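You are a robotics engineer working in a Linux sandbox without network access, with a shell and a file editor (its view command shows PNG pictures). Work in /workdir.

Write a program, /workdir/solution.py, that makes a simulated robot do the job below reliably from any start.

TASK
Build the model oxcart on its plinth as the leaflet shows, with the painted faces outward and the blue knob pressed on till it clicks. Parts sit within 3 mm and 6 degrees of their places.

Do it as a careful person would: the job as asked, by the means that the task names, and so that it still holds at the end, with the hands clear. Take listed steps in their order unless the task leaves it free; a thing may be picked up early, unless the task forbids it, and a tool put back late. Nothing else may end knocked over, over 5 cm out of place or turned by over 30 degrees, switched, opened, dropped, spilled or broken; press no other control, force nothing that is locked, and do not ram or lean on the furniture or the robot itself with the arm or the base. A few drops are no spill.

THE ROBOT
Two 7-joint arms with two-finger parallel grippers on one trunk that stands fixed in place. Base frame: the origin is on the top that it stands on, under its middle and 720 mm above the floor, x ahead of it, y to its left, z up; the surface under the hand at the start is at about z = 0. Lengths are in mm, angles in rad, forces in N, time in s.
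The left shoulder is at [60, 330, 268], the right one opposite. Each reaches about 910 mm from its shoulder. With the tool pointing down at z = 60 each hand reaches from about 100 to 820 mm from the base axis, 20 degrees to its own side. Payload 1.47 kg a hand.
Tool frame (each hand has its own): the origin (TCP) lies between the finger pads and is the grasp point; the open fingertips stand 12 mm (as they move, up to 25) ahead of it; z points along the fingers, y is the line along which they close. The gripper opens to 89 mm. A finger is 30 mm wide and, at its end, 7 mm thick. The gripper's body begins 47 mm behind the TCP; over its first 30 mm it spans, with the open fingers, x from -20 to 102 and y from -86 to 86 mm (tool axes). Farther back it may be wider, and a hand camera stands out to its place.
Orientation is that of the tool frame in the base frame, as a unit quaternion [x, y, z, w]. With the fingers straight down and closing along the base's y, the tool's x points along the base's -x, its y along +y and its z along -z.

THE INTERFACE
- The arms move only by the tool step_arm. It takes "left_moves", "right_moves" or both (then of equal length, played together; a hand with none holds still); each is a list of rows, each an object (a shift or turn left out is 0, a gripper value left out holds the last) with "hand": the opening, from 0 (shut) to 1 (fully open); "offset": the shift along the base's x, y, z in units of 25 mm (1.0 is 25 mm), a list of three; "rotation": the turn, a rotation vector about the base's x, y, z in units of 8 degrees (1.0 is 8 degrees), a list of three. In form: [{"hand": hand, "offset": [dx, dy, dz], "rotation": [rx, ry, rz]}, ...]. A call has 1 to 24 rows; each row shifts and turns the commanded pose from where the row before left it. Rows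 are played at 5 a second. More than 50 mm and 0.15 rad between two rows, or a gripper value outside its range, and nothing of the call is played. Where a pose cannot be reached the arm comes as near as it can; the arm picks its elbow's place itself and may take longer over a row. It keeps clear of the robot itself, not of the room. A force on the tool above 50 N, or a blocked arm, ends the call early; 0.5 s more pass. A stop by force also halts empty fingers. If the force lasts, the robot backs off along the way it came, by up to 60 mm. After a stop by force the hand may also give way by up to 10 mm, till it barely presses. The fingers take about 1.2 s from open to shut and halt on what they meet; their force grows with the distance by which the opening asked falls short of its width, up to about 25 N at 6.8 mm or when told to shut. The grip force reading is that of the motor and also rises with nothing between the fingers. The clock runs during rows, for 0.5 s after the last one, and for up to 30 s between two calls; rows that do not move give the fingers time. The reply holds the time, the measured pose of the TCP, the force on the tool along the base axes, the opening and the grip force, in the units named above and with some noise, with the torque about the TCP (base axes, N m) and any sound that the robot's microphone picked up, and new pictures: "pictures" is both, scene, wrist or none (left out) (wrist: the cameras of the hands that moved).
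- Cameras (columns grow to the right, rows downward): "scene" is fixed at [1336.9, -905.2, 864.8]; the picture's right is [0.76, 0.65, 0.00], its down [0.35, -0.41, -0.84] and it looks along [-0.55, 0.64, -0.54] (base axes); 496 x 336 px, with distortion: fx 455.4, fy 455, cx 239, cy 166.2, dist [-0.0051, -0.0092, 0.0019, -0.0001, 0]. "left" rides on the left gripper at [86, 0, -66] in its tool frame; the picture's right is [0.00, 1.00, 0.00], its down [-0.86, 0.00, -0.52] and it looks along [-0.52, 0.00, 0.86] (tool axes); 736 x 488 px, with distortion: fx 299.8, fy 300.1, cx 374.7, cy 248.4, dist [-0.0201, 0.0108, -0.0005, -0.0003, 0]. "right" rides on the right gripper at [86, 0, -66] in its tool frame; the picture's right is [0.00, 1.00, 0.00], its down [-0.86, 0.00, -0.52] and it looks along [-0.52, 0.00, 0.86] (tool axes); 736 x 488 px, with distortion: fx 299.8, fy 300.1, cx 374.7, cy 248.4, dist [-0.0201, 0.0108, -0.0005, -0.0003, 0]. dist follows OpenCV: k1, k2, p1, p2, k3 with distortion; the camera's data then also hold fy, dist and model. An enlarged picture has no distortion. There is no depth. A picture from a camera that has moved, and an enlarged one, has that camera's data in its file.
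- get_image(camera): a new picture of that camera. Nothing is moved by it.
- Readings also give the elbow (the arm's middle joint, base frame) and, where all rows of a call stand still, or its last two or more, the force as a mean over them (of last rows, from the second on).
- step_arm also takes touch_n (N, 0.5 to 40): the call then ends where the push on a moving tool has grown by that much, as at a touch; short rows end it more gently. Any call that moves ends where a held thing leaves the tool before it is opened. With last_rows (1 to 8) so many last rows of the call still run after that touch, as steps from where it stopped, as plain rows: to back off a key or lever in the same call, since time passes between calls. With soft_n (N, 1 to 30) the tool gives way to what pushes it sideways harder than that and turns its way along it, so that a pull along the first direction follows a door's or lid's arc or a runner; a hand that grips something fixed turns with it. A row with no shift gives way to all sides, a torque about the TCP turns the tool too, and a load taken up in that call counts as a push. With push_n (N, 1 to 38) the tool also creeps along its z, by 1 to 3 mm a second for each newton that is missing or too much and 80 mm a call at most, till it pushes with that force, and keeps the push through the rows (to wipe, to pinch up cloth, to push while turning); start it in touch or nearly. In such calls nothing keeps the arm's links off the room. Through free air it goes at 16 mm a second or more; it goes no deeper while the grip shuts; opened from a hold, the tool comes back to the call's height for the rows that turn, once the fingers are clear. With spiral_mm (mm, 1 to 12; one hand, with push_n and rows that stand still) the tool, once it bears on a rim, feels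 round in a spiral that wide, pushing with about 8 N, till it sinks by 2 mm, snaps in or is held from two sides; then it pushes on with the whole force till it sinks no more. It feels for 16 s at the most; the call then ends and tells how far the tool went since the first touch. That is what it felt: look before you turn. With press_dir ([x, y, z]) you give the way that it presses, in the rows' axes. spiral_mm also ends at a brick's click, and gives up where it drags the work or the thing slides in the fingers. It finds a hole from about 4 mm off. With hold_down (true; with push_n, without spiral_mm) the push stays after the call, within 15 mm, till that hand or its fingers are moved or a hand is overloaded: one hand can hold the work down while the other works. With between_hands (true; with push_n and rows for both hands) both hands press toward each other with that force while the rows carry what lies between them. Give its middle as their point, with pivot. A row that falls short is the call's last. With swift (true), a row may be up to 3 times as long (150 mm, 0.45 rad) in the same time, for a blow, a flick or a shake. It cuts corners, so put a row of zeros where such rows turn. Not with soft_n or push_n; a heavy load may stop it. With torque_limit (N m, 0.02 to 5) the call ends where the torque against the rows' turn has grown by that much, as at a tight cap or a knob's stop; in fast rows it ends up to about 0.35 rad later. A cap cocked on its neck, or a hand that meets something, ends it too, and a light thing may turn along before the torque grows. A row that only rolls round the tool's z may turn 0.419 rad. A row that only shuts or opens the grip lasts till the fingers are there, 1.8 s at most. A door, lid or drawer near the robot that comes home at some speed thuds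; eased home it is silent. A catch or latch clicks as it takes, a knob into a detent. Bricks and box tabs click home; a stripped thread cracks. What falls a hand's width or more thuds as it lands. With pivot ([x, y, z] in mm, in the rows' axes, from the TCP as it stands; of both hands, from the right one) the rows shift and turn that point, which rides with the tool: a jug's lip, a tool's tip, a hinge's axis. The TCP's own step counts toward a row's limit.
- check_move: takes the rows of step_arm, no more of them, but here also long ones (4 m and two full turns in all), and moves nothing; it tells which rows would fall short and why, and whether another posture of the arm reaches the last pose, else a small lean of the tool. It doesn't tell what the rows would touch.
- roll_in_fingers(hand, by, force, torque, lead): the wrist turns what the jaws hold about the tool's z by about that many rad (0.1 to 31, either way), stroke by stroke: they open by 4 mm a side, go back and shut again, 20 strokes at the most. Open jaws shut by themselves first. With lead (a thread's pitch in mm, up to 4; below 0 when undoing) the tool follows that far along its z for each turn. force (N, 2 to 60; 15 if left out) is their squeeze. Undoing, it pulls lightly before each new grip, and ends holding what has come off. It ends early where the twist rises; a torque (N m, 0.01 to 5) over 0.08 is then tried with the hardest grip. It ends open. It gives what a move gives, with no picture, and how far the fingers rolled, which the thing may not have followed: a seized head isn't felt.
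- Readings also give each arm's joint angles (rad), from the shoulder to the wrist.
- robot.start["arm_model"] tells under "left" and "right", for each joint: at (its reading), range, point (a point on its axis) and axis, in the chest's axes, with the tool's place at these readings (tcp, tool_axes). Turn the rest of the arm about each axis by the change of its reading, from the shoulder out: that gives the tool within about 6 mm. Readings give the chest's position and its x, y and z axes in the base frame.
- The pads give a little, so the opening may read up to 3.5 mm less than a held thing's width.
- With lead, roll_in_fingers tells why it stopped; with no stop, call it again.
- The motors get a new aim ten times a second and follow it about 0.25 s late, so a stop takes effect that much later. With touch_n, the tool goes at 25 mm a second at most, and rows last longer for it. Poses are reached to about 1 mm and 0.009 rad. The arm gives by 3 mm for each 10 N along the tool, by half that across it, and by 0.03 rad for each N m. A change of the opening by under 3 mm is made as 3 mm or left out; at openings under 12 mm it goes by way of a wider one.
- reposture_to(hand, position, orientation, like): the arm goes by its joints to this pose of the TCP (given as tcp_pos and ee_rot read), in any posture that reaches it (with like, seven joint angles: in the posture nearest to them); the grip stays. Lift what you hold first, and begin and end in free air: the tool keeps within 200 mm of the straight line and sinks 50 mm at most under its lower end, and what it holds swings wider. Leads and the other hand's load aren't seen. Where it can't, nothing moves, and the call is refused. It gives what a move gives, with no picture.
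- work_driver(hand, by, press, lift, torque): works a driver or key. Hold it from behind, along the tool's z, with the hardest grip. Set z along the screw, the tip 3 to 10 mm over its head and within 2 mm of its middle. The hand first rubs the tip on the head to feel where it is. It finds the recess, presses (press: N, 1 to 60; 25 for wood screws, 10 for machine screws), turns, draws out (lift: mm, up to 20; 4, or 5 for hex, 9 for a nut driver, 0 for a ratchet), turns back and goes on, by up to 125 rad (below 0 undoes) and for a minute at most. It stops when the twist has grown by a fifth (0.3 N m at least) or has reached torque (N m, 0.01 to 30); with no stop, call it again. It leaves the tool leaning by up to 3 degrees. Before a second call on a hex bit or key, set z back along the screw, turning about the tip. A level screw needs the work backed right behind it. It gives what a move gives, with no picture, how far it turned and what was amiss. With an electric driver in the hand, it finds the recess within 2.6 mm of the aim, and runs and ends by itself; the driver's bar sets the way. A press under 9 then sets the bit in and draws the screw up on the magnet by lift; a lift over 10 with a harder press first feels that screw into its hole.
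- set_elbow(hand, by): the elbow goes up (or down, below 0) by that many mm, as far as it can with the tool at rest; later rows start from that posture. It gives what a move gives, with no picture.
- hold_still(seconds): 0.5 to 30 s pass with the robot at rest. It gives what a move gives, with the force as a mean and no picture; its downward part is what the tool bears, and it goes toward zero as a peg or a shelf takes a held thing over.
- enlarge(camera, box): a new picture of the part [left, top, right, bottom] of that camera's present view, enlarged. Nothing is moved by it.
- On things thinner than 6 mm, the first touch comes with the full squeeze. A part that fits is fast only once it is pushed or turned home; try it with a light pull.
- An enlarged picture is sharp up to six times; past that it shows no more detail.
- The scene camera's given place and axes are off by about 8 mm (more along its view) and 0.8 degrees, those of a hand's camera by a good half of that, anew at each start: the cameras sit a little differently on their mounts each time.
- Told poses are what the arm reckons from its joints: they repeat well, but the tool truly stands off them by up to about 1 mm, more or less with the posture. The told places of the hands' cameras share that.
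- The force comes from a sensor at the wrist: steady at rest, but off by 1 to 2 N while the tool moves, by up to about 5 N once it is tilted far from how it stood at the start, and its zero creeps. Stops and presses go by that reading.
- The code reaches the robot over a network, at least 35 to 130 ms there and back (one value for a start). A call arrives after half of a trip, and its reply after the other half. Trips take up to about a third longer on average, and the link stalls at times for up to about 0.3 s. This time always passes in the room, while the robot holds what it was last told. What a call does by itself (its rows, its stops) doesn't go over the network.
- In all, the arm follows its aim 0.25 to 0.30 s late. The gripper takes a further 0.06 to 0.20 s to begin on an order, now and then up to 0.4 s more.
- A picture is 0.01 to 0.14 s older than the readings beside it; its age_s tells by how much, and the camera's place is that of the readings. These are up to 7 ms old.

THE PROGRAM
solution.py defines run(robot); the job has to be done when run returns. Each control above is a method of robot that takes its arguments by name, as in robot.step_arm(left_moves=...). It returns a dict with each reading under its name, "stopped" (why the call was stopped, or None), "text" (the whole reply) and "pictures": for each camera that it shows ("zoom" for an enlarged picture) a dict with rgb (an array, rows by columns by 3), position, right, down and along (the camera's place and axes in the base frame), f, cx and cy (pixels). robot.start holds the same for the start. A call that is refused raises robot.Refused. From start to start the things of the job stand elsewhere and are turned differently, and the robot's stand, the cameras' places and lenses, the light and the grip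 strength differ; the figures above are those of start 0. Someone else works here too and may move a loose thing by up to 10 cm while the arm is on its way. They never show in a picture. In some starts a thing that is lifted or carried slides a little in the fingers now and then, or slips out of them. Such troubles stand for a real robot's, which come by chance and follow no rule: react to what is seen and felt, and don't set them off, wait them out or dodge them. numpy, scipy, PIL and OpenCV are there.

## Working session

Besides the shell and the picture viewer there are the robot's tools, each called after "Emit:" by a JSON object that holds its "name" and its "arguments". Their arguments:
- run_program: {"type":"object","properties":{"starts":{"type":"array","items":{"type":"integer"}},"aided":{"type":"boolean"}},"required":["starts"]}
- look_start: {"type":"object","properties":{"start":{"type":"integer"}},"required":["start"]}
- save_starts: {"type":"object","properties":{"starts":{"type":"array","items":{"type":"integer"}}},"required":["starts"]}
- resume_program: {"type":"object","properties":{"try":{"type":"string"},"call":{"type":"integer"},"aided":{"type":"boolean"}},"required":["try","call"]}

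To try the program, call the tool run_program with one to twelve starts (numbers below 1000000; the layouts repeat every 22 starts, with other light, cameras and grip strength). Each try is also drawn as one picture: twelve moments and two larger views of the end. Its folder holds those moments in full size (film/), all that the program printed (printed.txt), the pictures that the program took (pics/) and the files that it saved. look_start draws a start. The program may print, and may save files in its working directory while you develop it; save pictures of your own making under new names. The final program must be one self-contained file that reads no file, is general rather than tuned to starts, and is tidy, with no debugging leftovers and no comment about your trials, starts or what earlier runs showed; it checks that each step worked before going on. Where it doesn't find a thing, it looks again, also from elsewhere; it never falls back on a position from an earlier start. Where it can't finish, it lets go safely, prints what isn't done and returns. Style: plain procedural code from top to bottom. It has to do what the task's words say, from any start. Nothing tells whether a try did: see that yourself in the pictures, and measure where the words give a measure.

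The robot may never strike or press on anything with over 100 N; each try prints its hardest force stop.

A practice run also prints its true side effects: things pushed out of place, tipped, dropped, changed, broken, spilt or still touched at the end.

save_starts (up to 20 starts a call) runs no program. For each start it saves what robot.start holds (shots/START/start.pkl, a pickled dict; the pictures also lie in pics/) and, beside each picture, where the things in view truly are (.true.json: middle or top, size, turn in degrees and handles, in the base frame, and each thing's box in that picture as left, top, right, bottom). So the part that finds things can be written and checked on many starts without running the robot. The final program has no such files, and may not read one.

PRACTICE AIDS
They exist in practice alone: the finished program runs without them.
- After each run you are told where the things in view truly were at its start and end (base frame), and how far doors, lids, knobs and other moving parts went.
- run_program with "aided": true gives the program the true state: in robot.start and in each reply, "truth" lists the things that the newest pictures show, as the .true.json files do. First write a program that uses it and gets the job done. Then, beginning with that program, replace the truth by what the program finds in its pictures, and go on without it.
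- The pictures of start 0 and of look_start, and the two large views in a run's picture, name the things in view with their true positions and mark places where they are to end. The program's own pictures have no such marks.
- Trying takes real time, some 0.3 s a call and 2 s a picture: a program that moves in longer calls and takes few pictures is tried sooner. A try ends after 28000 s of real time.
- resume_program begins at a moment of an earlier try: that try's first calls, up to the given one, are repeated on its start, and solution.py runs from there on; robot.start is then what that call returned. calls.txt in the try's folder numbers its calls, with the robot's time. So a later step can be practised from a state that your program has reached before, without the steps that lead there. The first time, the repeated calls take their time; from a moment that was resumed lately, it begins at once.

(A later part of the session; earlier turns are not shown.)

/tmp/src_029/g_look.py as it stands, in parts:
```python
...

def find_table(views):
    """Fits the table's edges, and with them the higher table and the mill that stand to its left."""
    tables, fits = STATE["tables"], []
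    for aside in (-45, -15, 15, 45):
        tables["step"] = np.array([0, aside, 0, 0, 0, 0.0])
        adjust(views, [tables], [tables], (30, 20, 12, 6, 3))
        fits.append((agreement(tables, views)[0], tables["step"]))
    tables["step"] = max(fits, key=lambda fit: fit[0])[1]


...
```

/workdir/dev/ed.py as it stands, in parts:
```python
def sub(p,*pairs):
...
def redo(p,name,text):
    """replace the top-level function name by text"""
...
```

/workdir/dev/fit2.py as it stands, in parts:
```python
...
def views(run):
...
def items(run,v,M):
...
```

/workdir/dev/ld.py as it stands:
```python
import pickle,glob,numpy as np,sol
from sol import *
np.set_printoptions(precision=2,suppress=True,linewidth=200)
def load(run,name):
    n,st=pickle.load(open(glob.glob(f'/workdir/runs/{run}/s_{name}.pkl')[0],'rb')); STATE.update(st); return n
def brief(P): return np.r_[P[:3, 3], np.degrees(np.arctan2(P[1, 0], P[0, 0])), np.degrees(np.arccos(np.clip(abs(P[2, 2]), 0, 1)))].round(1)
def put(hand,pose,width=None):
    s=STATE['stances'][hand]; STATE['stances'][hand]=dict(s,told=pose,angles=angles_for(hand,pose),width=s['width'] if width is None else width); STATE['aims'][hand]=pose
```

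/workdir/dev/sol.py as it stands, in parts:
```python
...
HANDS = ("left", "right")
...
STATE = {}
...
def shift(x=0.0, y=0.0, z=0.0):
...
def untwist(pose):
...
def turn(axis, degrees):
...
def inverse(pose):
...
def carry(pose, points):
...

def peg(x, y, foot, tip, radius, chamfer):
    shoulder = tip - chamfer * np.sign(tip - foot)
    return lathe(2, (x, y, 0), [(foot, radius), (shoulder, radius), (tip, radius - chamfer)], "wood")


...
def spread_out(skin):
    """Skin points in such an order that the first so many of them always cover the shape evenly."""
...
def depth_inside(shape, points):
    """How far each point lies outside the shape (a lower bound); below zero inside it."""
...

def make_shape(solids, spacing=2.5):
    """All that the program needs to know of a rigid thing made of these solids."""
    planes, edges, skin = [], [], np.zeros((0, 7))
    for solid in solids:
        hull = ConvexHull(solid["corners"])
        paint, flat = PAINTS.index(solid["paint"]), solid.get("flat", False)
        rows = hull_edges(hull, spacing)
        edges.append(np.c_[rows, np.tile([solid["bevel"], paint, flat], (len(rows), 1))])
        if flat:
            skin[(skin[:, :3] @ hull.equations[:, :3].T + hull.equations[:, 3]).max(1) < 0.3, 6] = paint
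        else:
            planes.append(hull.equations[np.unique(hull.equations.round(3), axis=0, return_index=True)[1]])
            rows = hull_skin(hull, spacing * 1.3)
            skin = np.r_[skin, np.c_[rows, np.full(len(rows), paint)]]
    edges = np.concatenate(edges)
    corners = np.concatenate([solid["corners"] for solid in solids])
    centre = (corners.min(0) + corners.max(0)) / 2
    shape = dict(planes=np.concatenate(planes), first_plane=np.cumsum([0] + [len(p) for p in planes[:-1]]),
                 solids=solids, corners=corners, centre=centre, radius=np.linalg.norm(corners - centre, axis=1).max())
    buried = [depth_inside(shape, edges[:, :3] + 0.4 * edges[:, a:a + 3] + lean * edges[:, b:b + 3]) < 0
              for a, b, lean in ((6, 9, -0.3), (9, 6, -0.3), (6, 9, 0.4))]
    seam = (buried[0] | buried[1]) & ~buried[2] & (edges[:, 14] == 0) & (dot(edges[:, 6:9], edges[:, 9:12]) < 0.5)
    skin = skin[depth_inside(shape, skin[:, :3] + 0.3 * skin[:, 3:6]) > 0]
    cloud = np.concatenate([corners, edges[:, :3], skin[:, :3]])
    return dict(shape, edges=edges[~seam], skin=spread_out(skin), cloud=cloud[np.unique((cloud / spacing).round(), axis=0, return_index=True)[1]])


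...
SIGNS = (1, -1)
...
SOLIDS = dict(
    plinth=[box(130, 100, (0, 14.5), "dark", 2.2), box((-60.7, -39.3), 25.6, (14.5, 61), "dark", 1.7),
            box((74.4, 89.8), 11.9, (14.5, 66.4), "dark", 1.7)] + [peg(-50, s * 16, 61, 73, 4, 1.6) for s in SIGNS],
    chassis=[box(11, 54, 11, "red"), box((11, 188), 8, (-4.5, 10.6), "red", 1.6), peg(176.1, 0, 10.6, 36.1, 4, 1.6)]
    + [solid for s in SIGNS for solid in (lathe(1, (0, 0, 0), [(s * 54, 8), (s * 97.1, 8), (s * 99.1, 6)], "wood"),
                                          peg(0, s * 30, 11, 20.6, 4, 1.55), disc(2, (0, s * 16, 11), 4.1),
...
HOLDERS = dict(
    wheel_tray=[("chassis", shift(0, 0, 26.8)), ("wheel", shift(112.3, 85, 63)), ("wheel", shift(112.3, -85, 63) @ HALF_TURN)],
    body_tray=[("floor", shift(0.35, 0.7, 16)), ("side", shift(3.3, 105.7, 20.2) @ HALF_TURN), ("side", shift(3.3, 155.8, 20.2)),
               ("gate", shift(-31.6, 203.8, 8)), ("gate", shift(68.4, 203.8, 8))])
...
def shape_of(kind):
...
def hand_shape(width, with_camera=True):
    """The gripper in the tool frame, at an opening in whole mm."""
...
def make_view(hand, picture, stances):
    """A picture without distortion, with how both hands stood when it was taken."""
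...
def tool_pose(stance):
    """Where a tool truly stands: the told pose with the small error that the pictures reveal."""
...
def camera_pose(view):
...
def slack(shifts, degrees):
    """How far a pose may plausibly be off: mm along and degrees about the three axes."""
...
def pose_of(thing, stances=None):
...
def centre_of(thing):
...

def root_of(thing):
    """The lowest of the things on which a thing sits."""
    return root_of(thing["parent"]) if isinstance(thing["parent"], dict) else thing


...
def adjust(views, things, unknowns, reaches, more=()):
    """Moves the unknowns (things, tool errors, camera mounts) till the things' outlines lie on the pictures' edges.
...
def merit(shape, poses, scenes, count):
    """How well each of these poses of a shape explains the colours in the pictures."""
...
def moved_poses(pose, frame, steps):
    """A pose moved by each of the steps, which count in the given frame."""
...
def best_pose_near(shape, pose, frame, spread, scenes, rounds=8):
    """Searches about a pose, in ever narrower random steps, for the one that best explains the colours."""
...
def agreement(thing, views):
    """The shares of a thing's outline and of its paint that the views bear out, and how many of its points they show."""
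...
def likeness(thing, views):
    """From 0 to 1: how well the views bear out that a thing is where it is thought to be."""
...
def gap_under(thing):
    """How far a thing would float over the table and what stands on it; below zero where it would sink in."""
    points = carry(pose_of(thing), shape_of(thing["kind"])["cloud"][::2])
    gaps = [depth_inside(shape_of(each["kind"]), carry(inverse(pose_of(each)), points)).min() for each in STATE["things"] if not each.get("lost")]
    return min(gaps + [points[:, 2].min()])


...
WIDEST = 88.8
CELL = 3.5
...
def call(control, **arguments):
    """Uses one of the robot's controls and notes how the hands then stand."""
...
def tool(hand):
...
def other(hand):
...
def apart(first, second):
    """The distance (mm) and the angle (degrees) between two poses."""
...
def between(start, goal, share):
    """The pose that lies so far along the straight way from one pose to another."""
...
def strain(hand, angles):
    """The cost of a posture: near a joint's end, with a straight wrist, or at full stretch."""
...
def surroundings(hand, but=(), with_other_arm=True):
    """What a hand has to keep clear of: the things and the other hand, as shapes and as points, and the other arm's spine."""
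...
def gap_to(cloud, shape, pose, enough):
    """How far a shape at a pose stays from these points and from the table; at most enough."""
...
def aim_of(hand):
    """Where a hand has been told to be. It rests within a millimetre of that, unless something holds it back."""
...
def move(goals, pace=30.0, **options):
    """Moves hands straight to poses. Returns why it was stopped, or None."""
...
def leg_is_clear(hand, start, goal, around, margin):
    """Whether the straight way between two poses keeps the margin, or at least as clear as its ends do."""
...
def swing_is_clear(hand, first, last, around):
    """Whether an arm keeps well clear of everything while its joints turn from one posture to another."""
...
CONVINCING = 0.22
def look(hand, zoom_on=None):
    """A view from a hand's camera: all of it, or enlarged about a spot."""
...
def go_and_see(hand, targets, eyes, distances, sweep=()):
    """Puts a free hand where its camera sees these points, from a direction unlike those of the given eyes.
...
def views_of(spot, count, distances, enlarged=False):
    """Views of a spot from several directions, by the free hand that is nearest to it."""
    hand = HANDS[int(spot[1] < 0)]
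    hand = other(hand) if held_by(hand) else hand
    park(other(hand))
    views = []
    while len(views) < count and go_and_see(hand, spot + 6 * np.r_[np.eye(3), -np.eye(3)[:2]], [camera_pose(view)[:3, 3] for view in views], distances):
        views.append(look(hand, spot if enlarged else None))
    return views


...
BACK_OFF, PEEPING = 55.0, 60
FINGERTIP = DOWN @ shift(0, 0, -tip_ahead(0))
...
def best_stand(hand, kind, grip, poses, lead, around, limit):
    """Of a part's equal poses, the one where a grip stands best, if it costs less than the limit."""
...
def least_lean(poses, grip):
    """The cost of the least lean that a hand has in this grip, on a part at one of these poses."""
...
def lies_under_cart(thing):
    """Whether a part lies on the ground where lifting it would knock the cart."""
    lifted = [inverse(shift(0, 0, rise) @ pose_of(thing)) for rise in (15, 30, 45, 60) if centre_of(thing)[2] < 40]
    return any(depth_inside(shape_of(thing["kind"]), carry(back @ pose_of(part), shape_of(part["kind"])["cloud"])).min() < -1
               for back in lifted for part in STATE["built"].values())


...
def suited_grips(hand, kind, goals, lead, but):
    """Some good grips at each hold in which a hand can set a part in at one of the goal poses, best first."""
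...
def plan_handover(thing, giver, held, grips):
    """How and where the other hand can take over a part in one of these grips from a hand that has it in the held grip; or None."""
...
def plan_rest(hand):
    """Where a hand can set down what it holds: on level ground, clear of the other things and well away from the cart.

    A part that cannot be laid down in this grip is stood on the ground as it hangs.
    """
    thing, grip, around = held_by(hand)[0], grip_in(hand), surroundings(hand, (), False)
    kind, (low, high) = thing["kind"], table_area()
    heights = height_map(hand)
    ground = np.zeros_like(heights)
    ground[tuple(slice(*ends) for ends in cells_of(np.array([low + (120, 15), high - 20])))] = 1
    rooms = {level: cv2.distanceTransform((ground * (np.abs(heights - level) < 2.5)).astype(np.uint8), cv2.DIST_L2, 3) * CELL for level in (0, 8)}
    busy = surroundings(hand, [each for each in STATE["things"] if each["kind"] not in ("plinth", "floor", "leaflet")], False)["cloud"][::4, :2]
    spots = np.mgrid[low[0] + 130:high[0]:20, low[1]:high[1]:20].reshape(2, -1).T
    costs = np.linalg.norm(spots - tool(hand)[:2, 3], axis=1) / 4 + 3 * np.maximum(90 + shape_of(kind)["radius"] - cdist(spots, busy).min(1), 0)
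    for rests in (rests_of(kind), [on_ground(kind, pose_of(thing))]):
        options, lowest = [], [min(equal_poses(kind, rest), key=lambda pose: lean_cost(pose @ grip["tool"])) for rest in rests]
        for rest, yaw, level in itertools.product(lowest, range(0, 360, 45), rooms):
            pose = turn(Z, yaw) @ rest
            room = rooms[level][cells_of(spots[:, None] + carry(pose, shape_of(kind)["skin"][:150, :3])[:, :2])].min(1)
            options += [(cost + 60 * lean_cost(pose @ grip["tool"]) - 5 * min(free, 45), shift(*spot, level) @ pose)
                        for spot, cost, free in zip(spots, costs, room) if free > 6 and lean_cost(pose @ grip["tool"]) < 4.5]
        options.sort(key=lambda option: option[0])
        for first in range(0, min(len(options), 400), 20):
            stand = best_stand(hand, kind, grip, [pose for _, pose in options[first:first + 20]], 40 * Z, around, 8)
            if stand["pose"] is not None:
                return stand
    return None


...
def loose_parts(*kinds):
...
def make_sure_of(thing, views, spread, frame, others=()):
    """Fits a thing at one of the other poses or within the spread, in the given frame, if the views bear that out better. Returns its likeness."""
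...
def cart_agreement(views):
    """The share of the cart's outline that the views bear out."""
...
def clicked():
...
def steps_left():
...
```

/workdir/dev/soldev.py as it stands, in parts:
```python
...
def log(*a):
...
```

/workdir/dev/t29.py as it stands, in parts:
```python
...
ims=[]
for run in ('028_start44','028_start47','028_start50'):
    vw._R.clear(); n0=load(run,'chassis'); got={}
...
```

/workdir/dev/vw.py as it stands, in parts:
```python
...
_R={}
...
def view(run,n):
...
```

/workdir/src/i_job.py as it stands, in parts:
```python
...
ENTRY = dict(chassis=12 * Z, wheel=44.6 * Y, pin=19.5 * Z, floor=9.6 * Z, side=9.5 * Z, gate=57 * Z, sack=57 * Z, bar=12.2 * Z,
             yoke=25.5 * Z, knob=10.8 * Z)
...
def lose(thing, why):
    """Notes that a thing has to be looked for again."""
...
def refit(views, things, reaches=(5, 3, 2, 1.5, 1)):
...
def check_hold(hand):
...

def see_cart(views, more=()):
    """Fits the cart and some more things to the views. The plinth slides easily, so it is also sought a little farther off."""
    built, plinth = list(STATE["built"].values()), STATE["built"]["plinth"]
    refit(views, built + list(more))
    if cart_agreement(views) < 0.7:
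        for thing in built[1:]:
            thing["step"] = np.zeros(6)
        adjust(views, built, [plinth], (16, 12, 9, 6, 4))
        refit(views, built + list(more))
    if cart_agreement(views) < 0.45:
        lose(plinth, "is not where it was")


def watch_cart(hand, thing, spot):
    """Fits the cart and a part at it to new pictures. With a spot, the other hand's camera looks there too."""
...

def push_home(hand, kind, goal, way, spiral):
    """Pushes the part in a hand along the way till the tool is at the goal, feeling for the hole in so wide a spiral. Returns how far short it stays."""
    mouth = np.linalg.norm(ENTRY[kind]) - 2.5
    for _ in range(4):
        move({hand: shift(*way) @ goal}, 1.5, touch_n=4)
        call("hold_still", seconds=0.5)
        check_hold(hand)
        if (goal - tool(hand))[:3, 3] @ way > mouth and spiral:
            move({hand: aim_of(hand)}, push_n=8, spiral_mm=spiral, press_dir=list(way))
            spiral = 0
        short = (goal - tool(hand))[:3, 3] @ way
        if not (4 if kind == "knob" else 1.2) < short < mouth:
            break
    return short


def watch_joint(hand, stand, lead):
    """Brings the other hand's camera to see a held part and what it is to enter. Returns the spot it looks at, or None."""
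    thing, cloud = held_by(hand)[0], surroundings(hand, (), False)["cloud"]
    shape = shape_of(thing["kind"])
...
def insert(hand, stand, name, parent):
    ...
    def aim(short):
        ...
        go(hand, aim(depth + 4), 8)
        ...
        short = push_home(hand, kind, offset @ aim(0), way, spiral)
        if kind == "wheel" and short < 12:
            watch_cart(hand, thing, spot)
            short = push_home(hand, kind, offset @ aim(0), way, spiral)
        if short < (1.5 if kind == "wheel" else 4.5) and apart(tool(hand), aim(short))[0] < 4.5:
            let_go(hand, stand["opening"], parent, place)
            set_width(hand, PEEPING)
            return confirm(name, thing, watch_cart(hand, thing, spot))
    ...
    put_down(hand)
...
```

```bash
cd /workdir/dev; cat > t34.py <<'E'
from vw import *
import time,copy
run='028_start46'
for ns in ((756,758),(775,777),(794,796)):
    load(run,'yoke'); V=[view(run,n) for n in ns]; B=list(STATE['built'].values()); P=STATE['built']['plinth']; s0=P['step'].copy()
    y=loose_parts('yoke')[0]; y['lost']=True
    print(ns,'at first %.2f'%cart_agreement(V))
    for dx,dy in ((0,0),(8,0),(16,0),(-8,0),(0,8),(0,-8),(8,8)):
        t0=time.process_time(); P['step']=s0+(dx,dy,0,0,0,0); a=cart_agreement(V)
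        adjust(V,B,[P],(16,12,9,6,4)); s1=P['step']-s0; b=cart_agreement(V)
        P['step']=s0+(dx,dy,0,0,0,0); adjust(V,B,[P],(6,4,3)); print('  ',dx,dy,'%.2f'%a,'wide',s1[:2],'%.2f'%b,'narrow',(P['step']-s0)[:2],'%.2f'%cart_agreement(V),'%.1fs'%(time.process_time()-t0))
E
./py t34.py
```

```text
(756, 758) at first 0.32
   0 0 0.32 wide [4.08 1.32] 0.42 narrow [1.18 1.43] 0.40 1.2s
   8 0 0.38 wide [15.82  0.04] 0.62 narrow [12.78  0.81] 0.49 1.3s
   16 0 0.49 wide [16.    0.07] 0.63 narrow [15.84  0.37] 0.65 1.3s
   -8 0 0.37 wide [-3.49  1.81] 0.40 narrow [-7.    1.11] 0.44 1.2s
   0 8 0.26 wide [1.74 3.63] 0.38 narrow [-0.24  8.48] 0.31 1.2s
   0 -8 0.28 wide [ 1.26 -0.71] 0.32 narrow [-0.34 -7.63] 0.27 1.2s
   8 8 0.29 wide [14.57  0.59] 0.66 narrow [9.34 7.56] 0.31 1.3s
(775, 777) at first 0.34
   0 0 0.34 wide [2.57 1.31] 0.47 narrow [0.52 1.4 ] 0.41 1.3s
   8 0 0.41 wide [16.07  0.02] 0.61 narrow [12.32  0.66] 0.47 1.3s
   16 0 0.57 wide [16.52 -0.05] 0.60 narrow [16.01  0.41] 0.64 1.4s
   -8 0 0.40 wide [-2.28  1.54] 0.44 narrow [-6.86  1.17] 0.47 1.2s
   0 8 0.29 wide [1.26 3.27] 0.39 narrow [0.37 8.66] 0.32 1.2s
   0 -8 0.25 wide [ 1.25 -0.17] 0.32 narrow [-0.42 -7.87] 0.25 1.2s
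   8 8 0.30 wide [14.16  0.83] 0.62 narrow [9.81 7.18] 0.35 1.3s
(794, 796) at first 0.39
   0 0 0.39 wide [3.13 1.47] 0.49 narrow [0.94 1.32] 0.46 1.2s
   8 0 0.41 wide [15.36 -0.39] 0.60 narrow [11.86  0.57] 0.47 1.3s
   16 0 0.52 wide [15.84 -0.42] 0.61 narrow [15.49  0.22] 0.66 1.3s
   -8 0 0.43 wide [-2.84  1.24] 0.49 narrow [-7.63  1.03] 0.44 1.2s
   0 8 0.31 wide [0.76 4.03] 0.39 narrow [0.11 8.59] 0.31 1.3s
   0 -8 0.26 wide [2.6  0.42] 0.42 narrow [-0.43 -7.22] 0.24 1.3s
   8 8 0.29 wide [12.56  0.7 ] 0.56 narrow [9.32 6.72] 0.37 1.3s
```

```bash
cd /workdir/dev; cat > /tmp/e.py <<'E'
from ed import *
redo('src/g_look.py','find_table','''
def joint_agreement(things, views):
    """The share of these things' outlines that the views bear out."""
    edges, _, counts = np.transpose([agreement(thing, views) for thing in things])
    return edges @ counts / (counts.sum() + 1)


def fit_widely(things, views, asides, reaches):
    """Fits the first of the things, on which the others sit, from each of these (x, y) shifts, and keeps the best fit."""
    start, fits = things[0]["step"], []
    for aside in asides:
        things[0]["step"] = start + (*aside, 0, 0, 0, 0)
        adjust(views, things, things[:1], reaches)
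        fits.append((joint_agreement(things, views), things[0]["step"]))
    things[0]["step"] = max(fits, key=lambda fit: fit[0])[1]
''')
sub('src/g_look.py','    find_table(views)\n','    fit_widely([STATE["tables"]], views, [(0, aside) for aside in (-45, -15, 15, 45)], (30, 20, 12, 6, 3))\n')
redo('src/i_job.py','cart_agreement','')
redo('src/i_job.py','see_cart','''
def see_cart(views, more=()):
    """Fits the cart and some more things to the views. The plinth slides easily, so it is also sought a little farther off."""
    built = list(STATE["built"].values())
    refit(views, built + list(more))
    if joint_agreement(built, views) < 0.7:
        for thing in built[1:]:
            thing["step"] = np.zeros(6)
        fit_widely(built, views, itertools.product((0, 12, -12), repeat=2), (16, 12, 9, 6, 4))
        refit(views, built + list(more))
    if joint_agreement(built, views) < 0.5:
        lose(built[0], "is not where it was")
''')
redo('src/i_job.py','push_home','''
def push_home(hand, kind, goal, way, spiral):
    """Pushes the part in a hand along the way till the tool is at the goal. Returns how far short it stays.

    If two pushes end at the mouth of the hole, it feels for the hole in so wide a spiral.
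    """
    mouth = np.linalg.norm(ENTRY[kind]) - 2.5
    for push in range(5):
        move({hand: shift(*way) @ goal}, 1.5, touch_n=4)
        call("hold_still", seconds=0.5)
        check_hold(hand)
        if push == 1 and (goal - tool(hand))[:3, 3] @ way > mouth and spiral:
            move({hand: aim_of(hand)}, push_n=8, spiral_mm=spiral, press_dir=list(way))
            STATE["aims"][hand] = STATE["stances"][hand]["told"]
        short = (goal - tool(hand))[:3, 3] @ way
        if short < (4 if kind == "knob" else 1.2) or short > mouth and push > 0:
            break
    return short
''')
sub('src/i_job.py','''        if kind == "wheel" and short < 12:
            watch_cart(hand, thing, spot)
            short = push_home(hand, kind, offset @ aim(0), way, spiral)
''','''        if kind == "wheel" and short < 12:
            watch_cart(hand, thing, spot)
            short = push_home(hand, kind, offset @ aim(0), way, spiral)
        if short < depth - 2.5 and apart(tool(hand), aim(short))[0] > 4.5:
            watch_cart(hand, thing, spot)
''')
E
PYTHONPATH=. python /tmp/e.py; python build.py; grep -n "cart_agreement\|find_table\|unsupported" *.py | grep -v "^sol\|^t[0-9]" | head; cat > /tmp/q.py <<'E'
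from vw import *
import vw,re
# usual agreement of the cart in the views of the insertions
for run in ('028_start44','028_start49','028_start53','028_start58'):
    vw._R.clear(); L=open(f'/workdir/runs/{run}/log.txt').read().split('\n'); out=[]
    for i,l in enumerate(L):
        if l.startswith(' confirm'):
            nxt=next((x for x in L[i:] if x.startswith('== ')),None); fit=[x for x in L[:i] if x.startswith('  fit')][-1]
            if not nxt: continue
            load(run,nxt[3:].split(' call')[0].replace(' ','_').split('_'+str(nxt.split()[-1]))[0] if 'press' not in nxt else 'press')
            V=[view(run,int(n)) for n in re.findall(r'\\d+'.replace('\\\\','\\'),fit.split(']')[0])]; B=list(STATE['built'].values()); refit(V,B); out.append(joint_agreement(B,V))
    print(run,np.array(out))
E
./py /tmp/q.py
```

```text
028_start44 [0.98 0.93 0.95 0.97 0.96 0.97 0.96 0.94 0.93 0.94 0.93 0.9  0.91 0.93 0.94]
028_start49 [0.96 0.93 0.94 0.94 0.94 0.97 0.95 0.94 0.94 0.95 0.92 0.91 0.92 0.92 0.91 0.92]
028_start53 [0.97 0.95 0.95 0.95 0.97 0.95 0.94 0.95 0.93 0.93 0.9  0.92 0.91 0.91 0.96 0.93]
028_start58 [0.97 0.94 0.94 0.94 0.96 0.95 0.95 0.95 0.93 0.93 0.92 0.93 0.91 0.93 0.93 0.95]
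```

```bash
cd /workdir/dev; sed -i 's/if joint_agreement(built, views) < 0.7:/if joint_agreement(built, views) < 0.78:/' ../src/i_job.py; python build.py; for m in black yapf autopep8 ruff pyflakes pycodestyle; do python -c "import $m" 2>/dev/null && echo have $m; done; awk '{n=length($0); if(n>160)a++; else if(n>150)b++; else if(n>140)c++; else if(n>130)d++; else if(n>120) e++} END{print a,b,c,d,e,NR}' sol.py; awk 'length($0)>140{print FILENAME":"FNR": "$0}' ../src/*.py | sed 's/..\/src\///' | cut -c1-200; (./py dry.py 028_start57 > /tmp/a0.txt 2>&1 &); (./py dry.py 028_start53 > /tmp/a1.txt 2>&1 &)
```

```text
 9 28 36 76 2213
a_geometry.py:160:     return dict(shape, edges=edges[~seam], skin=spread_out(skin), cloud=cloud[np.unique((cloud / spacing).round(), axis=0, return_index=True)[1]])
b_shapes.py:44:     leaflet=[dict(corners=np.array([(x, s * half, z) for x, z in profile for s in SIGNS]), paint=paint, bevel=0.0) for half, profile, paint in (
b_shapes.py:57: SOLIDS.update({"full_" + tray: SOLIDS[tray] + [dict(solid, corners=carry(place, solid["corners"])) for kind, place in parts for solid in SOLIDS[kind]]
b_shapes.py:79:     for profile in ([(84, -68), (102, -55), (114, -80), (86, -100)], [(86, -95), (114, -85), (60, -150), (38, -150), (38, -120)]) * with_camera:
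e_find.py:132:         merits = merit(shape, moved_poses(pose, frame, steps), scenes, 120 + 2 * int(shape["radius"])) - 0.002 * ((steps / spread) ** 2).sum(1)
e_find.py:181:                  chassis=[upright, upended], side=[on_end, turn(X, -90)], gate=[on_end, upright], bar=[upright, on_flank], yoke=[upright, on_flank, upended])
e_find.py:233:     gaps = [depth_inside(shape_of(each["kind"]), carry(inverse(pose_of(each)), points)).min() for each in STATE["things"] if not each.get("lost")]
e_find.py:276:         pose = best_pose_near(shape, pose, shift(*centre_of(thing)), slack(3, 15) if attempt < 3 else slack(3 + shape["radius"] / 6, 25), scenes)[1]
e_find.py:284:     """Candidates for a thing that is not yet known, at rest on the ground, lying anyhow or near a hinted pose: (score, thing), best first."""
f_arm.py:126:     shapes = [(shape_of(thing["kind"]), pose_of(thing)) for thing in things] + [(hand_shape(round(stance["width"])), tool_pose(stance))] * with_other_arm
f_arm.py:166:     steps = {hand: np.r_[(ends[hand] - starts[hand])[:3, 3] / 25, np.degrees(untwist(ends[hand] @ inverse(starts[hand]))[3:]) / 8] for hand in ends}
f_arm.py:235:     if angles is not None and swing_is_clear(hand, angles, angles, around) and leg_is_clear(hand, pose, raised, around, 6 if any(aside) else 12):
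g_look.py:22:     return make_view(hand, call("enlarge", camera=hand, box=[int(n) for n in (*corner, *corner + part)])["pictures"]["zoom"], STATE["stances"])
g_look.py:46:         if angles is not None and strain(hand, angles) < 1 and load_gap(hand, pose, around, 30) == 30 and arm_gap(hand, angles, around) > 30:
g_look.py:61:     while len(views) < count and go_and_see(hand, spot + 6 * np.r_[np.eye(3), -np.eye(3)[:2]], [camera_pose(view)[:3, 3] for view in views], distances):
h_plan.py:13:     side=[((x, 0, z), Y, 7.6, abs(x) / 60 + (z > 40)) for x in (0, 30, -30) for z in (30, 44)] + [((x, 0, 25.6), Z, 51.3, 3) for x in (0, 30, -30)],
h_plan.py:14:     gate=[((0, 0, 36), Y, 6.4, 0), ((0, 0, 49), Y, 6.4, 1), ((0, 0, 28.4), X, 77.4, 4)] + [((x, 0, 28.4), Z, 56.8, 3) for x in (0, 20, -20)],
h_plan.py:63:     tight = min([tight, gap_to(cloud, hand_shape(PEEPING), back, 4)] + [gap_to(around["cloud"], shut, shift(*share * lead) @ at, 4) for share in (0.2, 0.5, 1)])
h_plan.py:124:     return [(hand_shape(round(max(stand["opening"], PEEPING * (back > 50)))), stand["pose"] @ grip["tool"] @ shift(0, 0, -back)) for back in (0, 25, BACK_OFF)]
h_plan.py:173:     ease = sum((turns @ tools[hand])[:, :3, 2] @ (0.2, -0.7 * side, -0.7) + 0.1 * (turns @ tools[hand])[:, 2, 0] for hand, side in zip(HANDS, SIGNS))
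h_plan.py:189:         grips = itertools.islice((grip for grip in ranked if grip["point"] == point and least_lean(goals, grip) < 4.5 and fits(kind, grip)), 40)
h_plan.py:198:     in_way = np.concatenate([carry(aloft @ held["tool"] @ shift(0, 0, -back), hand_shape(round(min(held["width"] + spare, WIDEST)))["cloud"])
h_plan.py:221:     rooms = {level: cv2.distanceTransform((ground * (np.abs(heights - level) < 2.5)).astype(np.uint8), cv2.DIST_L2, 3) * CELL for level in (0, 8)}
h_plan.py:222:     busy = surroundings(hand, [each for each in STATE["things"] if each["kind"] not in ("plinth", "floor", "leaflet")], False)["cloud"][::4, :2]
h_plan.py:224:     costs = np.linalg.norm(spots - tool(hand)[:2, 3], axis=1) / 4 + 3 * np.maximum(90 + shape_of(kind)["radius"] - cdist(spots, busy).min(1), 0)
h_plan.py:250:                 depth_inside(shape, carry(inverse(between(np.eye(4), way, share) @ pose), higher)).min(initial=9) > 0 for share in np.linspace(0.2, 1, 5)):
h_plan.py:253:                 cost = abs(aside) / 8 + ahead / 5 + np.linalg.norm((top - skin.mean(0))[:2]) / 6 - top[2] - room + STATE["dice"].normal(0, 2)
i_job.py:19: PLAY = dict(chassis=slack(0.3, (0.5, 0.3, 0.4)), wheel=slack((0.3, 1.5, 0.3), 1), pin=slack((0.3, 0.3, 0.5), 1), floor=slack(0.3, (0.3, 1, 0.3)),
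i_job.py:48:     """Fits a thing at one of the other poses or within the spread, in the given frame, if the views bear that out better. Returns its likeness."""
i_job.py:55:             starts += [(best_pose_near(shape_of(thing["kind"]), pose, frame, share * spread, scenes)[1], (5, 4, 3, 2, 1.5, 1)) for share in (0.5, 1, 1)]
i_job.py:99:         borne_out = make_sure_of(thing, views, slack(3, 4), shift(*centre_of(thing))) - 0.01 * max(apart(pose_of(thing), expected)[0] - 5, 0)
i_job.py:103:     if apart(goal, expected @ plan["tool"])[0] > 2 and gap_to(surroundings(hand, [thing])["cloud"], hand_shape(round(plan["opening"])), goal, 0) < -1:
i_job.py:184:     things = [thing for thing in things if any(depth_inside(shape, carry(inverse(pose) @ pose_of(thing), shape_of(thing["kind"])["cloud"])).min() < margin
i_job.py:236:     """Brings the part in a hand more nearly onto its way than the arm does by itself. Returns the shift by which it is aimed off for that."""
i_job.py:351:     """Brings a part to its place, changing hands where the first grip does not suit. One that seems to be nearly there gets a second look first."""
i_job.py:367:         plan = fresh and stand["cost"] > 11 and plan_handover(thing, hand, grip, suited_grips(other(hand), kind, goals, lead + 15 * Z, [thing]))
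z_run.py:80:         print(f"Stopped: {trouble}. Not done:", ", ".join([name for name, _, _ in steps_left()] + ["the knob's click"] * (not clicked())) or "the last check")
```

```bash
cd /workdir/dev; sed -n 44,45p ../src/b_shapes.py; sed -n 57,58p ../src/b_shapes.py; sed -n 79,80p ../src/b_shapes.py; sed -n 186,191p ../src/h_plan.py;  sed -n 198,199p ../src/h_plan.py; sed -n 246,255p ../src/h_plan.py; sed -n 19,21p ../src/i_job.py; sed -n 183,186p ../src/i_job.py;  sed -n 166,168p ../src/f_arm.py
```

```text
    leaflet=[dict(corners=np.array([(x, s * half, z) for x, z in profile for s in SIGNS]), paint=paint, bevel=0.0) for half, profile, paint in (
        (210.0, ((0, 4), (-2, 3), (-152.6, 256.7), (-150.6, 257.7)), "paper"), (200.0, ((-6, 0), (-155, 0), (-155, 250)), "unseen"))],
SOLIDS.update({"full_" + tray: SOLIDS[tray] + [dict(solid, corners=carry(place, solid["corners"])) for kind, place in parts for solid in SOLIDS[kind]]
               for tray, parts in HOLDERS.items()})
    for profile in ([(84, -68), (102, -55), (114, -80), (86, -100)], [(86, -95), (114, -85), (60, -150), (38, -150), (38, -120)]) * with_camera:
        solids.append(dict(corners=np.array([(x, s * 22.0, z) for x, z in profile for s in SIGNS]), paint="unseen", bevel=0.0))
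    around, suited = surroundings(hand, but, False), []
    ranked = sorted(grips_of(kind), key=lambda grip: grip["cost"] + least_lean(goals, grip))
    for point in {hold[0] for hold in HOLDS[kind]}:
        grips = itertools.islice((grip for grip in ranked if grip["point"] == point and least_lean(goals, grip) < 4.5 and fits(kind, grip)), 40)
        costs = [(grip["cost"] + best_stand(hand, kind, grip, goals, lead, around, 8)["cost"], grip) for grip in grips]
        suited += sorted([(cost, grip) for cost, grip in costs if cost < grip["cost"] + 8], key=lambda pair: pair[0])[:12]
    in_way = np.concatenate([carry(aloft @ held["tool"] @ shift(0, 0, -back), hand_shape(round(min(held["width"] + spare, WIDEST)))["cloud"])
                             for spare, back in ((0, 0), (12, 0), (12, 25), (12, BACK_OFF))])
    for heading, length in itertools.product(range(0, 360, 15), (25,) if thing["kind"] in SPIN_AXIS else (40, 90)):
        way = shift(*length * turn(Z, heading)[:3, 0])
        there = carry(way, skin)[:40, :2]
        if (there > low + 25).all() and (there < high - 25).all() and all(
                depth_inside(shape, carry(inverse(between(np.eye(4), way, share) @ pose), higher)).min(initial=9) > 0 for share in np.linspace(0.2, 1, 5)):
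            room = cdist(there, higher[:, :2]).min(1, initial=60).mean()
            for top, aside, ahead, facing in itertools.product(tops[:12], (0, 20, -20, 40, -40), (0, 25, 45), (0, 180)):
                cost = abs(aside) / 8 + ahead / 5 + np.linalg.norm((top - skin.mean(0))[:2]) / 6 - top[2] - room + STATE["dice"].normal(0, 2)
                options.append((cost, top, turn(Z, heading) @ turn(X, aside) @ turn(Y, ahead) @ turn(Z, facing) @ FINGERTIP, way))
    for _, top, leaning, way in sorted(options, key=lambda option: option[0])[:2500]:
PLAY = dict(chassis=slack(0.3, (0.5, 0.3, 0.4)), wheel=slack((0.3, 1.5, 0.3), 1), pin=slack((0.3, 0.3, 0.5), 1), floor=slack(0.3, (0.3, 1, 0.3)),
            side=slack(0.3, (1, 0.2, 0.2)), gate=slack(0.6, 0.7), sack=slack((2, 2, 0.3), 0.5), bar=slack(0.5, 0.4),
            yoke=slack(0.4, (2, 1, 3)), knob=slack((0.3, 0.3, 3), 1))
    things = [thing for thing in loose_parts(*HOLDS) if thing["parent"] is None and thing is not but]
    things = [thing for thing in things if any(depth_inside(shape, carry(inverse(pose) @ pose_of(thing), shape_of(thing["kind"])["cloud"])).min() < margin
                                               for shape, pose in sweep)]
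    for thing in things:
    steps = {hand: np.r_[(ends[hand] - starts[hand])[:3, 3] / 25, np.degrees(untwist(ends[hand] @ inverse(starts[hand]))[3:]) / 8] for hand in ends}
    count = int(max(max(np.linalg.norm(step[:3]) * 25 / pace, np.linalg.norm(step[3:]) * 1.2) for step in steps.values())) + 1
    return {hand: [dict(offset=list(step[:3] / count), rotation=list(step[3:] / count))] * count for hand, step in steps.items()}
```

```bash
cd /workdir/dev; cp sol.py /tmp/sol_old.py; cat > /tmp/e.py <<'E'
from ed import *
sub('src/a_geometry.py','''    return dict(shape, edges=edges[~seam], skin=spread_out(skin), cloud=cloud[np.unique((cloud / spacing).round(), axis=0, return_index=True)[1]])
''','''    cloud = cloud[np.unique((cloud / spacing).round(), axis=0, return_index=True)[1]]
    return dict(shape, edges=edges[~seam], skin=spread_out(skin), cloud=cloud)
''','''def peg(''','''def slab(half, outline, paint):
    """A solid that is 2 * half thick along y, with an outline of (x, z) pairs."""
    return dict(corners=np.array([(x, y, z) for x, z in outline for y in (half, -half)], float), paint=paint, bevel=0.0)


def peg(''','''def make_shape(''','''def least_gap(shape, pose, points):
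    """How near the nearest of these points comes to a shape at a pose; below zero inside it."""
    return depth_inside(shape, carry(inverse(pose), points)).min(initial=np.inf)


def make_shape(''')
sub('src/b_shapes.py','''    leaflet=[dict(corners=np.array([(x, s * half, z) for x, z in profile for s in SIGNS]), paint=paint, bevel=0.0) for half, profile, paint in (
        (210.0, ((0, 4), (-2, 3), (-152.6, 256.7), (-150.6, 257.7)), "paper"), (200.0, ((-6, 0), (-155, 0), (-155, 250)), "unseen"))],
''','''    leaflet=[slab(210, [(0, 4), (-2, 3), (-152.6, 256.7), (-150.6, 257.7)], "paper"),
             slab(200, [(-6, 0), (-155, 0), (-155, 250)], "unseen")],
''','''SOLIDS.update({"full_" + tray: SOLIDS[tray] + [dict(solid, corners=carry(place, solid["corners"])) for kind, place in parts for solid in SOLIDS[kind]]
               for tray, parts in HOLDERS.items()})
''','''SOLIDS.update({"full_" + tray: SOLIDS[tray] + [dict(solid, corners=carry(place, solid["corners"]))
                                               for kind, place in parts for solid in SOLIDS[kind]] for tray, parts in HOLDERS.items()})
''','''    for profile in ([(84, -68), (102, -55), (114, -80), (86, -100)], [(86, -95), (114, -85), (60, -150), (38, -150), (38, -120)]) * with_camera:
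        solids.append(dict(corners=np.array([(x, s * 22.0, z) for x, z in profile for s in SIGNS]), paint="unseen", bevel=0.0))
''','''    if with_camera:
        solids += [slab(22, [(84, -68), (102, -55), (114, -80), (86, -100)], "unseen"),
                   slab(22, [(86, -95), (114, -85), (60, -150), (38, -150), (38, -120)], "unseen")]
''')
sub('src/d_fit.py','''def root_of(''','''def cloud_of(thing):
    return carry(pose_of(thing), shape_of(thing["kind"])["cloud"])


def root_of(''')
sub('src/e_find.py','''        merits = merit(shape, moved_poses(pose, frame, steps), scenes, 120 + 2 * int(shape["radius"])) - 0.002 * ((steps / spread) ** 2).sum(1)
''','''        merits = merit(shape, moved_poses(pose, frame, steps), scenes, 120 + 2 * int(shape["radius"]))
        merits -= 0.002 * ((steps / spread) ** 2).sum(1)
''','gate=[on_end, upright], bar=[upright, on_flank], yoke=[upright, on_flank, upended])','gate=[on_end, upright], bar=[upright, on_flank],\n                 yoke=[upright, on_flank, upended])',
'''    points = carry(pose_of(thing), shape_of(thing["kind"])["cloud"][::2])
    gaps = [depth_inside(shape_of(each["kind"]), carry(inverse(pose_of(each)), points)).min() for each in STATE["things"] if not each.get("lost")]
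''','''    points = cloud_of(thing)[::2]
    gaps = [least_gap(shape_of(each["kind"]), pose_of(each), points) for each in STATE["things"] if not each.get("lost")]
''','''        pose = best_pose_near(shape, pose, shift(*centre_of(thing)), slack(3, 15) if attempt < 3 else slack(3 + shape["radius"] / 6, 25), scenes)[1]
''','''        spread = slack(3, 15) if attempt < 3 else slack(3 + shape["radius"] / 6, 25)
        pose = best_pose_near(shape, pose, shift(*centre_of(thing)), spread, scenes)[1]
''','"""Candidates for a thing that is not yet known, at rest on the ground, lying anyhow or near a hinted pose: (score, thing), best first."""',
'"""Candidates for an unknown thing at rest on the ground, lying anyhow or near a hinted pose: (score, thing), best first."""')
sub('src/f_arm.py','''    shapes = [(shape_of(thing["kind"]), pose_of(thing)) for thing in things] + [(hand_shape(round(stance["width"])), tool_pose(stance))] * with_other_arm
''','''    shapes = [(shape_of(thing["kind"]), pose_of(thing)) for thing in things]
    shapes += [(hand_shape(round(stance["width"])), tool_pose(stance))] * with_other_arm
''','''    steps = {hand: np.r_[(ends[hand] - starts[hand])[:3, 3] / 25, np.degrees(untwist(ends[hand] @ inverse(starts[hand]))[3:]) / 8] for hand in ends}
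''','''    steps = {hand: np.r_[(end - starts[hand])[:3, 3] / 25, np.degrees(untwist(end @ inverse(starts[hand]))[3:]) / 8]
             for hand, end in ends.items()}
''','''    if angles is not None and swing_is_clear(hand, angles, angles, around) and leg_is_clear(hand, pose, raised, around, 6 if any(aside) else 12):
        return raised, angles
    return None
''','''    if angles is None or not swing_is_clear(hand, angles, angles, around):
        return None
    return (raised, angles) if leg_is_clear(hand, pose, raised, around, 6 if any(aside) else 12) else None
''')
sub('src/g_look.py','''    return make_view(hand, call("enlarge", camera=hand, box=[int(n) for n in (*corner, *corner + part)])["pictures"]["zoom"], STATE["stances"])
''','''    reply = call("enlarge", camera=hand, box=[int(n) for n in (*corner, *corner + part)])
    return make_view(hand, reply["pictures"]["zoom"], STATE["stances"])
''','if angles is not None and strain(hand, angles) < 1 and load_gap','if strain(hand, angles) < 1 and load_gap',
'''    views = []
    while len(views) < count and go_and_see(hand, spot + 6 * np.r_[np.eye(3), -np.eye(3)[:2]], [camera_pose(view)[:3, 3] for view in views], distances):
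''','''    views, targets = [], spot + 6 * np.array([X, Y, Z, -X, -Y])
    while len(views) < count and go_and_see(hand, targets, [camera_pose(view)[:3, 3] for view in views], distances):
''')
sub('src/h_plan.py','for z in (30, 44)] + [((x, 0, 25.6)','for z in (30, 44)]\n    + [((x, 0, 25.6)','X, 77.4, 4)] + [((x, 0, 28.4)','X, 77.4, 4)]\n    + [((x, 0, 28.4)',
'''    tight = min([tight, gap_to(cloud, hand_shape(PEEPING), back, 4)] + [gap_to(around["cloud"], shut, shift(*share * lead) @ at, 4) for share in (0.2, 0.5, 1)])
''','''    tight = min(tight, gap_to(cloud, hand_shape(PEEPING), back, 4),
                *(gap_to(around["cloud"], shut, shift(*share * lead) @ at, 4) for share in (0.2, 0.5, 1)))
''','''    return [(hand_shape(round(max(stand["opening"], PEEPING * (back > 50)))), stand["pose"] @ grip["tool"] @ shift(0, 0, -back)) for back in (0, 25, BACK_OFF)]
''','''    return [(hand_shape(round(max(stand["opening"], width))), stand["pose"] @ grip["tool"] @ shift(0, 0, -back))
            for width, back in ((0, 0), (0, 25), (PEEPING, BACK_OFF))]
''','''    ease = sum((turns @ tools[hand])[:, :3, 2] @ (0.2, -0.7 * side, -0.7) + 0.1 * (turns @ tools[hand])[:, 2, 0] for hand, side in zip(HANDS, SIGNS))
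''','''    ease = sum((turns @ tools[hand])[:, :3, 2] @ (0.2, -0.7 * side, -0.7) + 0.1 * (turns @ tools[hand])[:, 2, 0]
               for hand, side in zip(HANDS, SIGNS))
''','''        grips = itertools.islice((grip for grip in ranked if grip["point"] == point and least_lean(goals, grip) < 4.5 and fits(kind, grip)), 40)
        costs = [(grip["cost"] + best_stand(hand, kind, grip, goals, lead, around, 8)["cost"], grip) for grip in grips]
''','''        grips = (grip for grip in ranked if grip["point"] == point and least_lean(goals, grip) < 4.5 and fits(kind, grip))
        costs = [(grip["cost"] + best_stand(hand, kind, grip, goals, lead, around, 8)["cost"], grip)
                 for grip in itertools.islice(grips, 40)]
''','''    in_way = np.concatenate([carry(aloft @ held["tool"] @ shift(0, 0, -back), hand_shape(round(min(held["width"] + spare, WIDEST)))["cloud"])
                             for spare, back in ((0, 0), (12, 0), (12, 25), (12, BACK_OFF))])
''','''    wider = min(held["width"] + 12, WIDEST)
    in_way = np.concatenate([carry(aloft @ held["tool"] @ shift(0, 0, -back), hand_shape(round(width))["cloud"])
                             for width, back in ((held["width"], 0), (wider, 0), (wider, 25), (wider, BACK_OFF))])
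''','''    rooms = {level: cv2.distanceTransform((ground * (np.abs(heights - level) < 2.5)).astype(np.uint8), cv2.DIST_L2, 3) * CELL for level in (0, 8)}
    busy = surroundings(hand, [each for each in STATE["things"] if each["kind"] not in ("plinth", "floor", "leaflet")], False)["cloud"][::4, :2]
''','''    rooms = {level: cv2.distanceTransform(ground * (np.abs(heights - level) < 2.5), cv2.DIST_L2, 3) * CELL for level in (0, 8)}
    busy = np.concatenate([cloud_of(each) for each in STATE["things"] if each["kind"] in ("plinth", "floor", "leaflet")])[::4, :2]
''','ground = np.zeros_like(heights)','ground = np.zeros(heights.shape, np.uint8)',
'''    costs = np.linalg.norm(spots - tool(hand)[:2, 3], axis=1) / 4 + 3 * np.maximum(90 + shape_of(kind)["radius"] - cdist(spots, busy).min(1), 0)
''','''    crowding = np.maximum(90 + shape_of(kind)["radius"] - cdist(spots, busy).min(1), 0)
    costs = np.linalg.norm(spots - tool(hand)[:2, 3], axis=1) / 4 + 3 * crowding
''','''        if (there > low + 25).all() and (there < high - 25).all() and all(
                depth_inside(shape, carry(inverse(between(np.eye(4), way, share) @ pose), higher)).min(initial=9) > 0 for share in np.linspace(0.2, 1, 5)):
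''','''        free = all(least_gap(shape, between(np.eye(4), way, share) @ pose, higher) > 0 for share in np.linspace(0.2, 1, 5))
        if free and (there > low + 25).all() and (there < high - 25).all():
''','''                cost = abs(aside) / 8 + ahead / 5 + np.linalg.norm((top - skin.mean(0))[:2]) / 6 - top[2] - room + STATE["dice"].normal(0, 2)
                options.append((cost, top, turn(Z, heading) @ turn(X, aside) @ turn(Y, ahead) @ turn(Z, facing) @ FINGERTIP, way))
''','''                cost = abs(aside) / 8 + ahead / 5 + np.linalg.norm((top - skin.mean(0))[:2]) / 6 - top[2] - room
                leaning = turn(Z, heading) @ turn(X, aside) @ turn(Y, ahead) @ turn(Z, facing) @ FINGERTIP
                options.append((cost + STATE["dice"].normal(0, 2), top, leaning, way))
''','''    lifted = [inverse(shift(0, 0, rise) @ pose_of(thing)) for rise in (15, 30, 45, 60) if centre_of(thing)[2] < 40]
    return any(depth_inside(shape_of(thing["kind"]), carry(back @ pose_of(part), shape_of(part["kind"])["cloud"])).min() < -1
               for back in lifted for part in STATE["built"].values())
''','''    lifted = [shift(0, 0, rise) @ pose_of(thing) for rise in (15, 30, 45, 60) if centre_of(thing)[2] < 40]
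    return any(least_gap(shape_of(thing["kind"]), pose, cloud_of(part)) < -1 for pose in lifted for part in STATE["built"].values())
''')
sub('src/i_job.py','''pin=slack((0.3, 0.3, 0.5), 1), floor=slack(0.3, (0.3, 1, 0.3)),
            side=slack(0.3, (1, 0.2, 0.2)), gate=slack(0.6, 0.7), sack=slack((2, 2, 0.3), 0.5), bar=slack(0.5, 0.4),
            yoke=''','''pin=slack((0.3, 0.3, 0.5), 1),
            floor=slack(0.3, (0.3, 1, 0.3)), side=slack(0.3, (1, 0.2, 0.2)), gate=slack(0.6, 0.7), sack=slack((2, 2, 0.3), 0.5),
            bar=slack(0.5, 0.4), yoke=''',
'"""Fits a thing at one of the other poses or within the spread, in the given frame, if the views bear that out better. Returns its likeness."""',
'"""Refits a doubtful thing from the other poses and within the spread, which counts in the frame. Returns its best likeness."""',
'''            starts += [(best_pose_near(shape_of(thing["kind"]), pose, frame, share * spread, scenes)[1], (5, 4, 3, 2, 1.5, 1)) for share in (0.5, 1, 1)]
''','''            starts += [(best_pose_near(shape_of(thing["kind"]), pose, frame, share * spread, scenes)[1], (5, 4, 3, 2, 1.5, 1))
                       for share in (0.5, 1, 1)]
''','''        borne_out = make_sure_of(thing, views, slack(3, 4), shift(*centre_of(thing))) - 0.01 * max(apart(pose_of(thing), expected)[0] - 5, 0)
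        if borne_out < 0.6 * CONVINCING and agreement(thing, views)[2] > 15:
''','''        borne_out = make_sure_of(thing, views, slack(3, 4), shift(*centre_of(thing)))
        if borne_out < 0.6 * CONVINCING + 0.01 * max(apart(pose_of(thing), expected)[0] - 5, 0) and agreement(thing, views)[2] > 15:
''','''    if apart(goal, expected @ plan["tool"])[0] > 2 and gap_to(surroundings(hand, [thing])["cloud"], hand_shape(round(plan["opening"])), goal, 0) < -1:
''','''    room = gap_to(surroundings(hand, [thing])["cloud"], hand_shape(round(plan["opening"])), goal, 0)
    if room < -1 and apart(goal, expected @ plan["tool"])[0] > 2:
''','''    things = [thing for thing in things if any(depth_inside(shape, carry(inverse(pose) @ pose_of(thing), shape_of(thing["kind"])["cloud"])).min() < margin
                                               for shape, pose in sweep)]
''','''    things = [thing for thing in things if any(least_gap(shape, pose, cloud_of(thing)) < margin for shape, pose in sweep)]
''','"""Brings the part in a hand more nearly onto its way than the arm does by itself. Returns the shift by which it is aimed off for that."""',
'"""Brings a held part more nearly onto its way than the arm does by itself. Returns the shift by which the hand aims off for that."""',
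'"""Brings a part to its place, changing hands where the first grip does not suit. One that seems to be nearly there gets a second look first."""',
'"""Brings a part to its place, changing hands where the first grip does not suit. One that seems to be there gets a second look."""',
'''        plan = fresh and stand["cost"] > 11 and plan_handover(thing, hand, grip, suited_grips(other(hand), kind, goals, lead + 15 * Z, [thing]))
        if not plan:
''','''        awkward = fresh and stand["cost"] > 11
        plan = awkward and plan_handover(thing, hand, grip, suited_grips(other(hand), kind, goals, lead + 15 * Z, [thing]))
        if not plan:
''')
sub('src/z_run.py','''        print(f"Stopped: {trouble}. Not done:", ", ".join([name for name, _, _ in steps_left()] + ["the knob's click"] * (not clicked())) or "the last check")
''','''        undone = [name for name, _, _ in steps_left()] + ["the knob's click"] * (not clicked())
        print(f"Stopped: {trouble}. Not done: {', '.join(undone) or 'the last check'}.")
''')
E
PYTHONPATH=. python /tmp/e.py; cat /tmp/a0.txt /tmp/a1.txt; python build.py; awk 'length($0)>140{print FILENAME":"FNR": "$0}' ../src/*.py; cat > /tmp/q.py <<'E'
from ld import *
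import importlib.util,ast
spec=importlib.util.spec_from_file_location('old','/tmp/sol_old.py'); old=importlib.util.module_from_spec(spec); spec.loader.exec_module(old)
print([np.allclose(shape_of(k)['cloud'],old.shape_of(k)['cloud']) for k in ('leaflet','full_body_tray')],np.allclose(hand_shape(30)['cloud'],old.hand_shape(30)['cloud']))
src=open('/workdir/dev/sol.py').read(); T=ast.parse(src); used={n.id for n in ast.walk(T) if isinstance(n,ast.Name) and isinstance(n.ctx,ast.Load)}
print('unused',[n.name for n in T.body if isinstance(n,ast.FunctionDef) and n.name not in used],[t.id for n in T.body if isinstance(n,ast.Assign) for t in ast.walk(n.targets[0]) if isinstance(t,ast.Name) and t.id not in used])
import builtins
top={n.name for n in T.body if isinstance(n,(ast.FunctionDef,ast.ClassDef))}|set(vars(sol))|set(dir(builtins))
for f in T.body:
    if isinstance(f,ast.FunctionDef):
        st={n.id for n in ast.walk(f) if isinstance(n,ast.Name) and isinstance(n.ctx,ast.Store)}|{a.arg for a in ast.walk(f) if isinstance(a,ast.arg)}|{n.name for n in ast.walk(f) if isinstance(n,(ast.FunctionDef,ast.ExceptHandler))}
        ld={n.id for n in ast.walk(f) if isinstance(n,ast.Name) and isinstance(n.ctx,ast.Load)}
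        if ld-st-top or st-ld-{'_',f.name,None}: print(f.name,'undefined',ld-st-top,'unused',st-ld-{'_',f.name,None})
E
cp /tmp/q.py lint.py; ./py /tmp/q.py
```

```text
[True, True] True
unused ['run'] []
```

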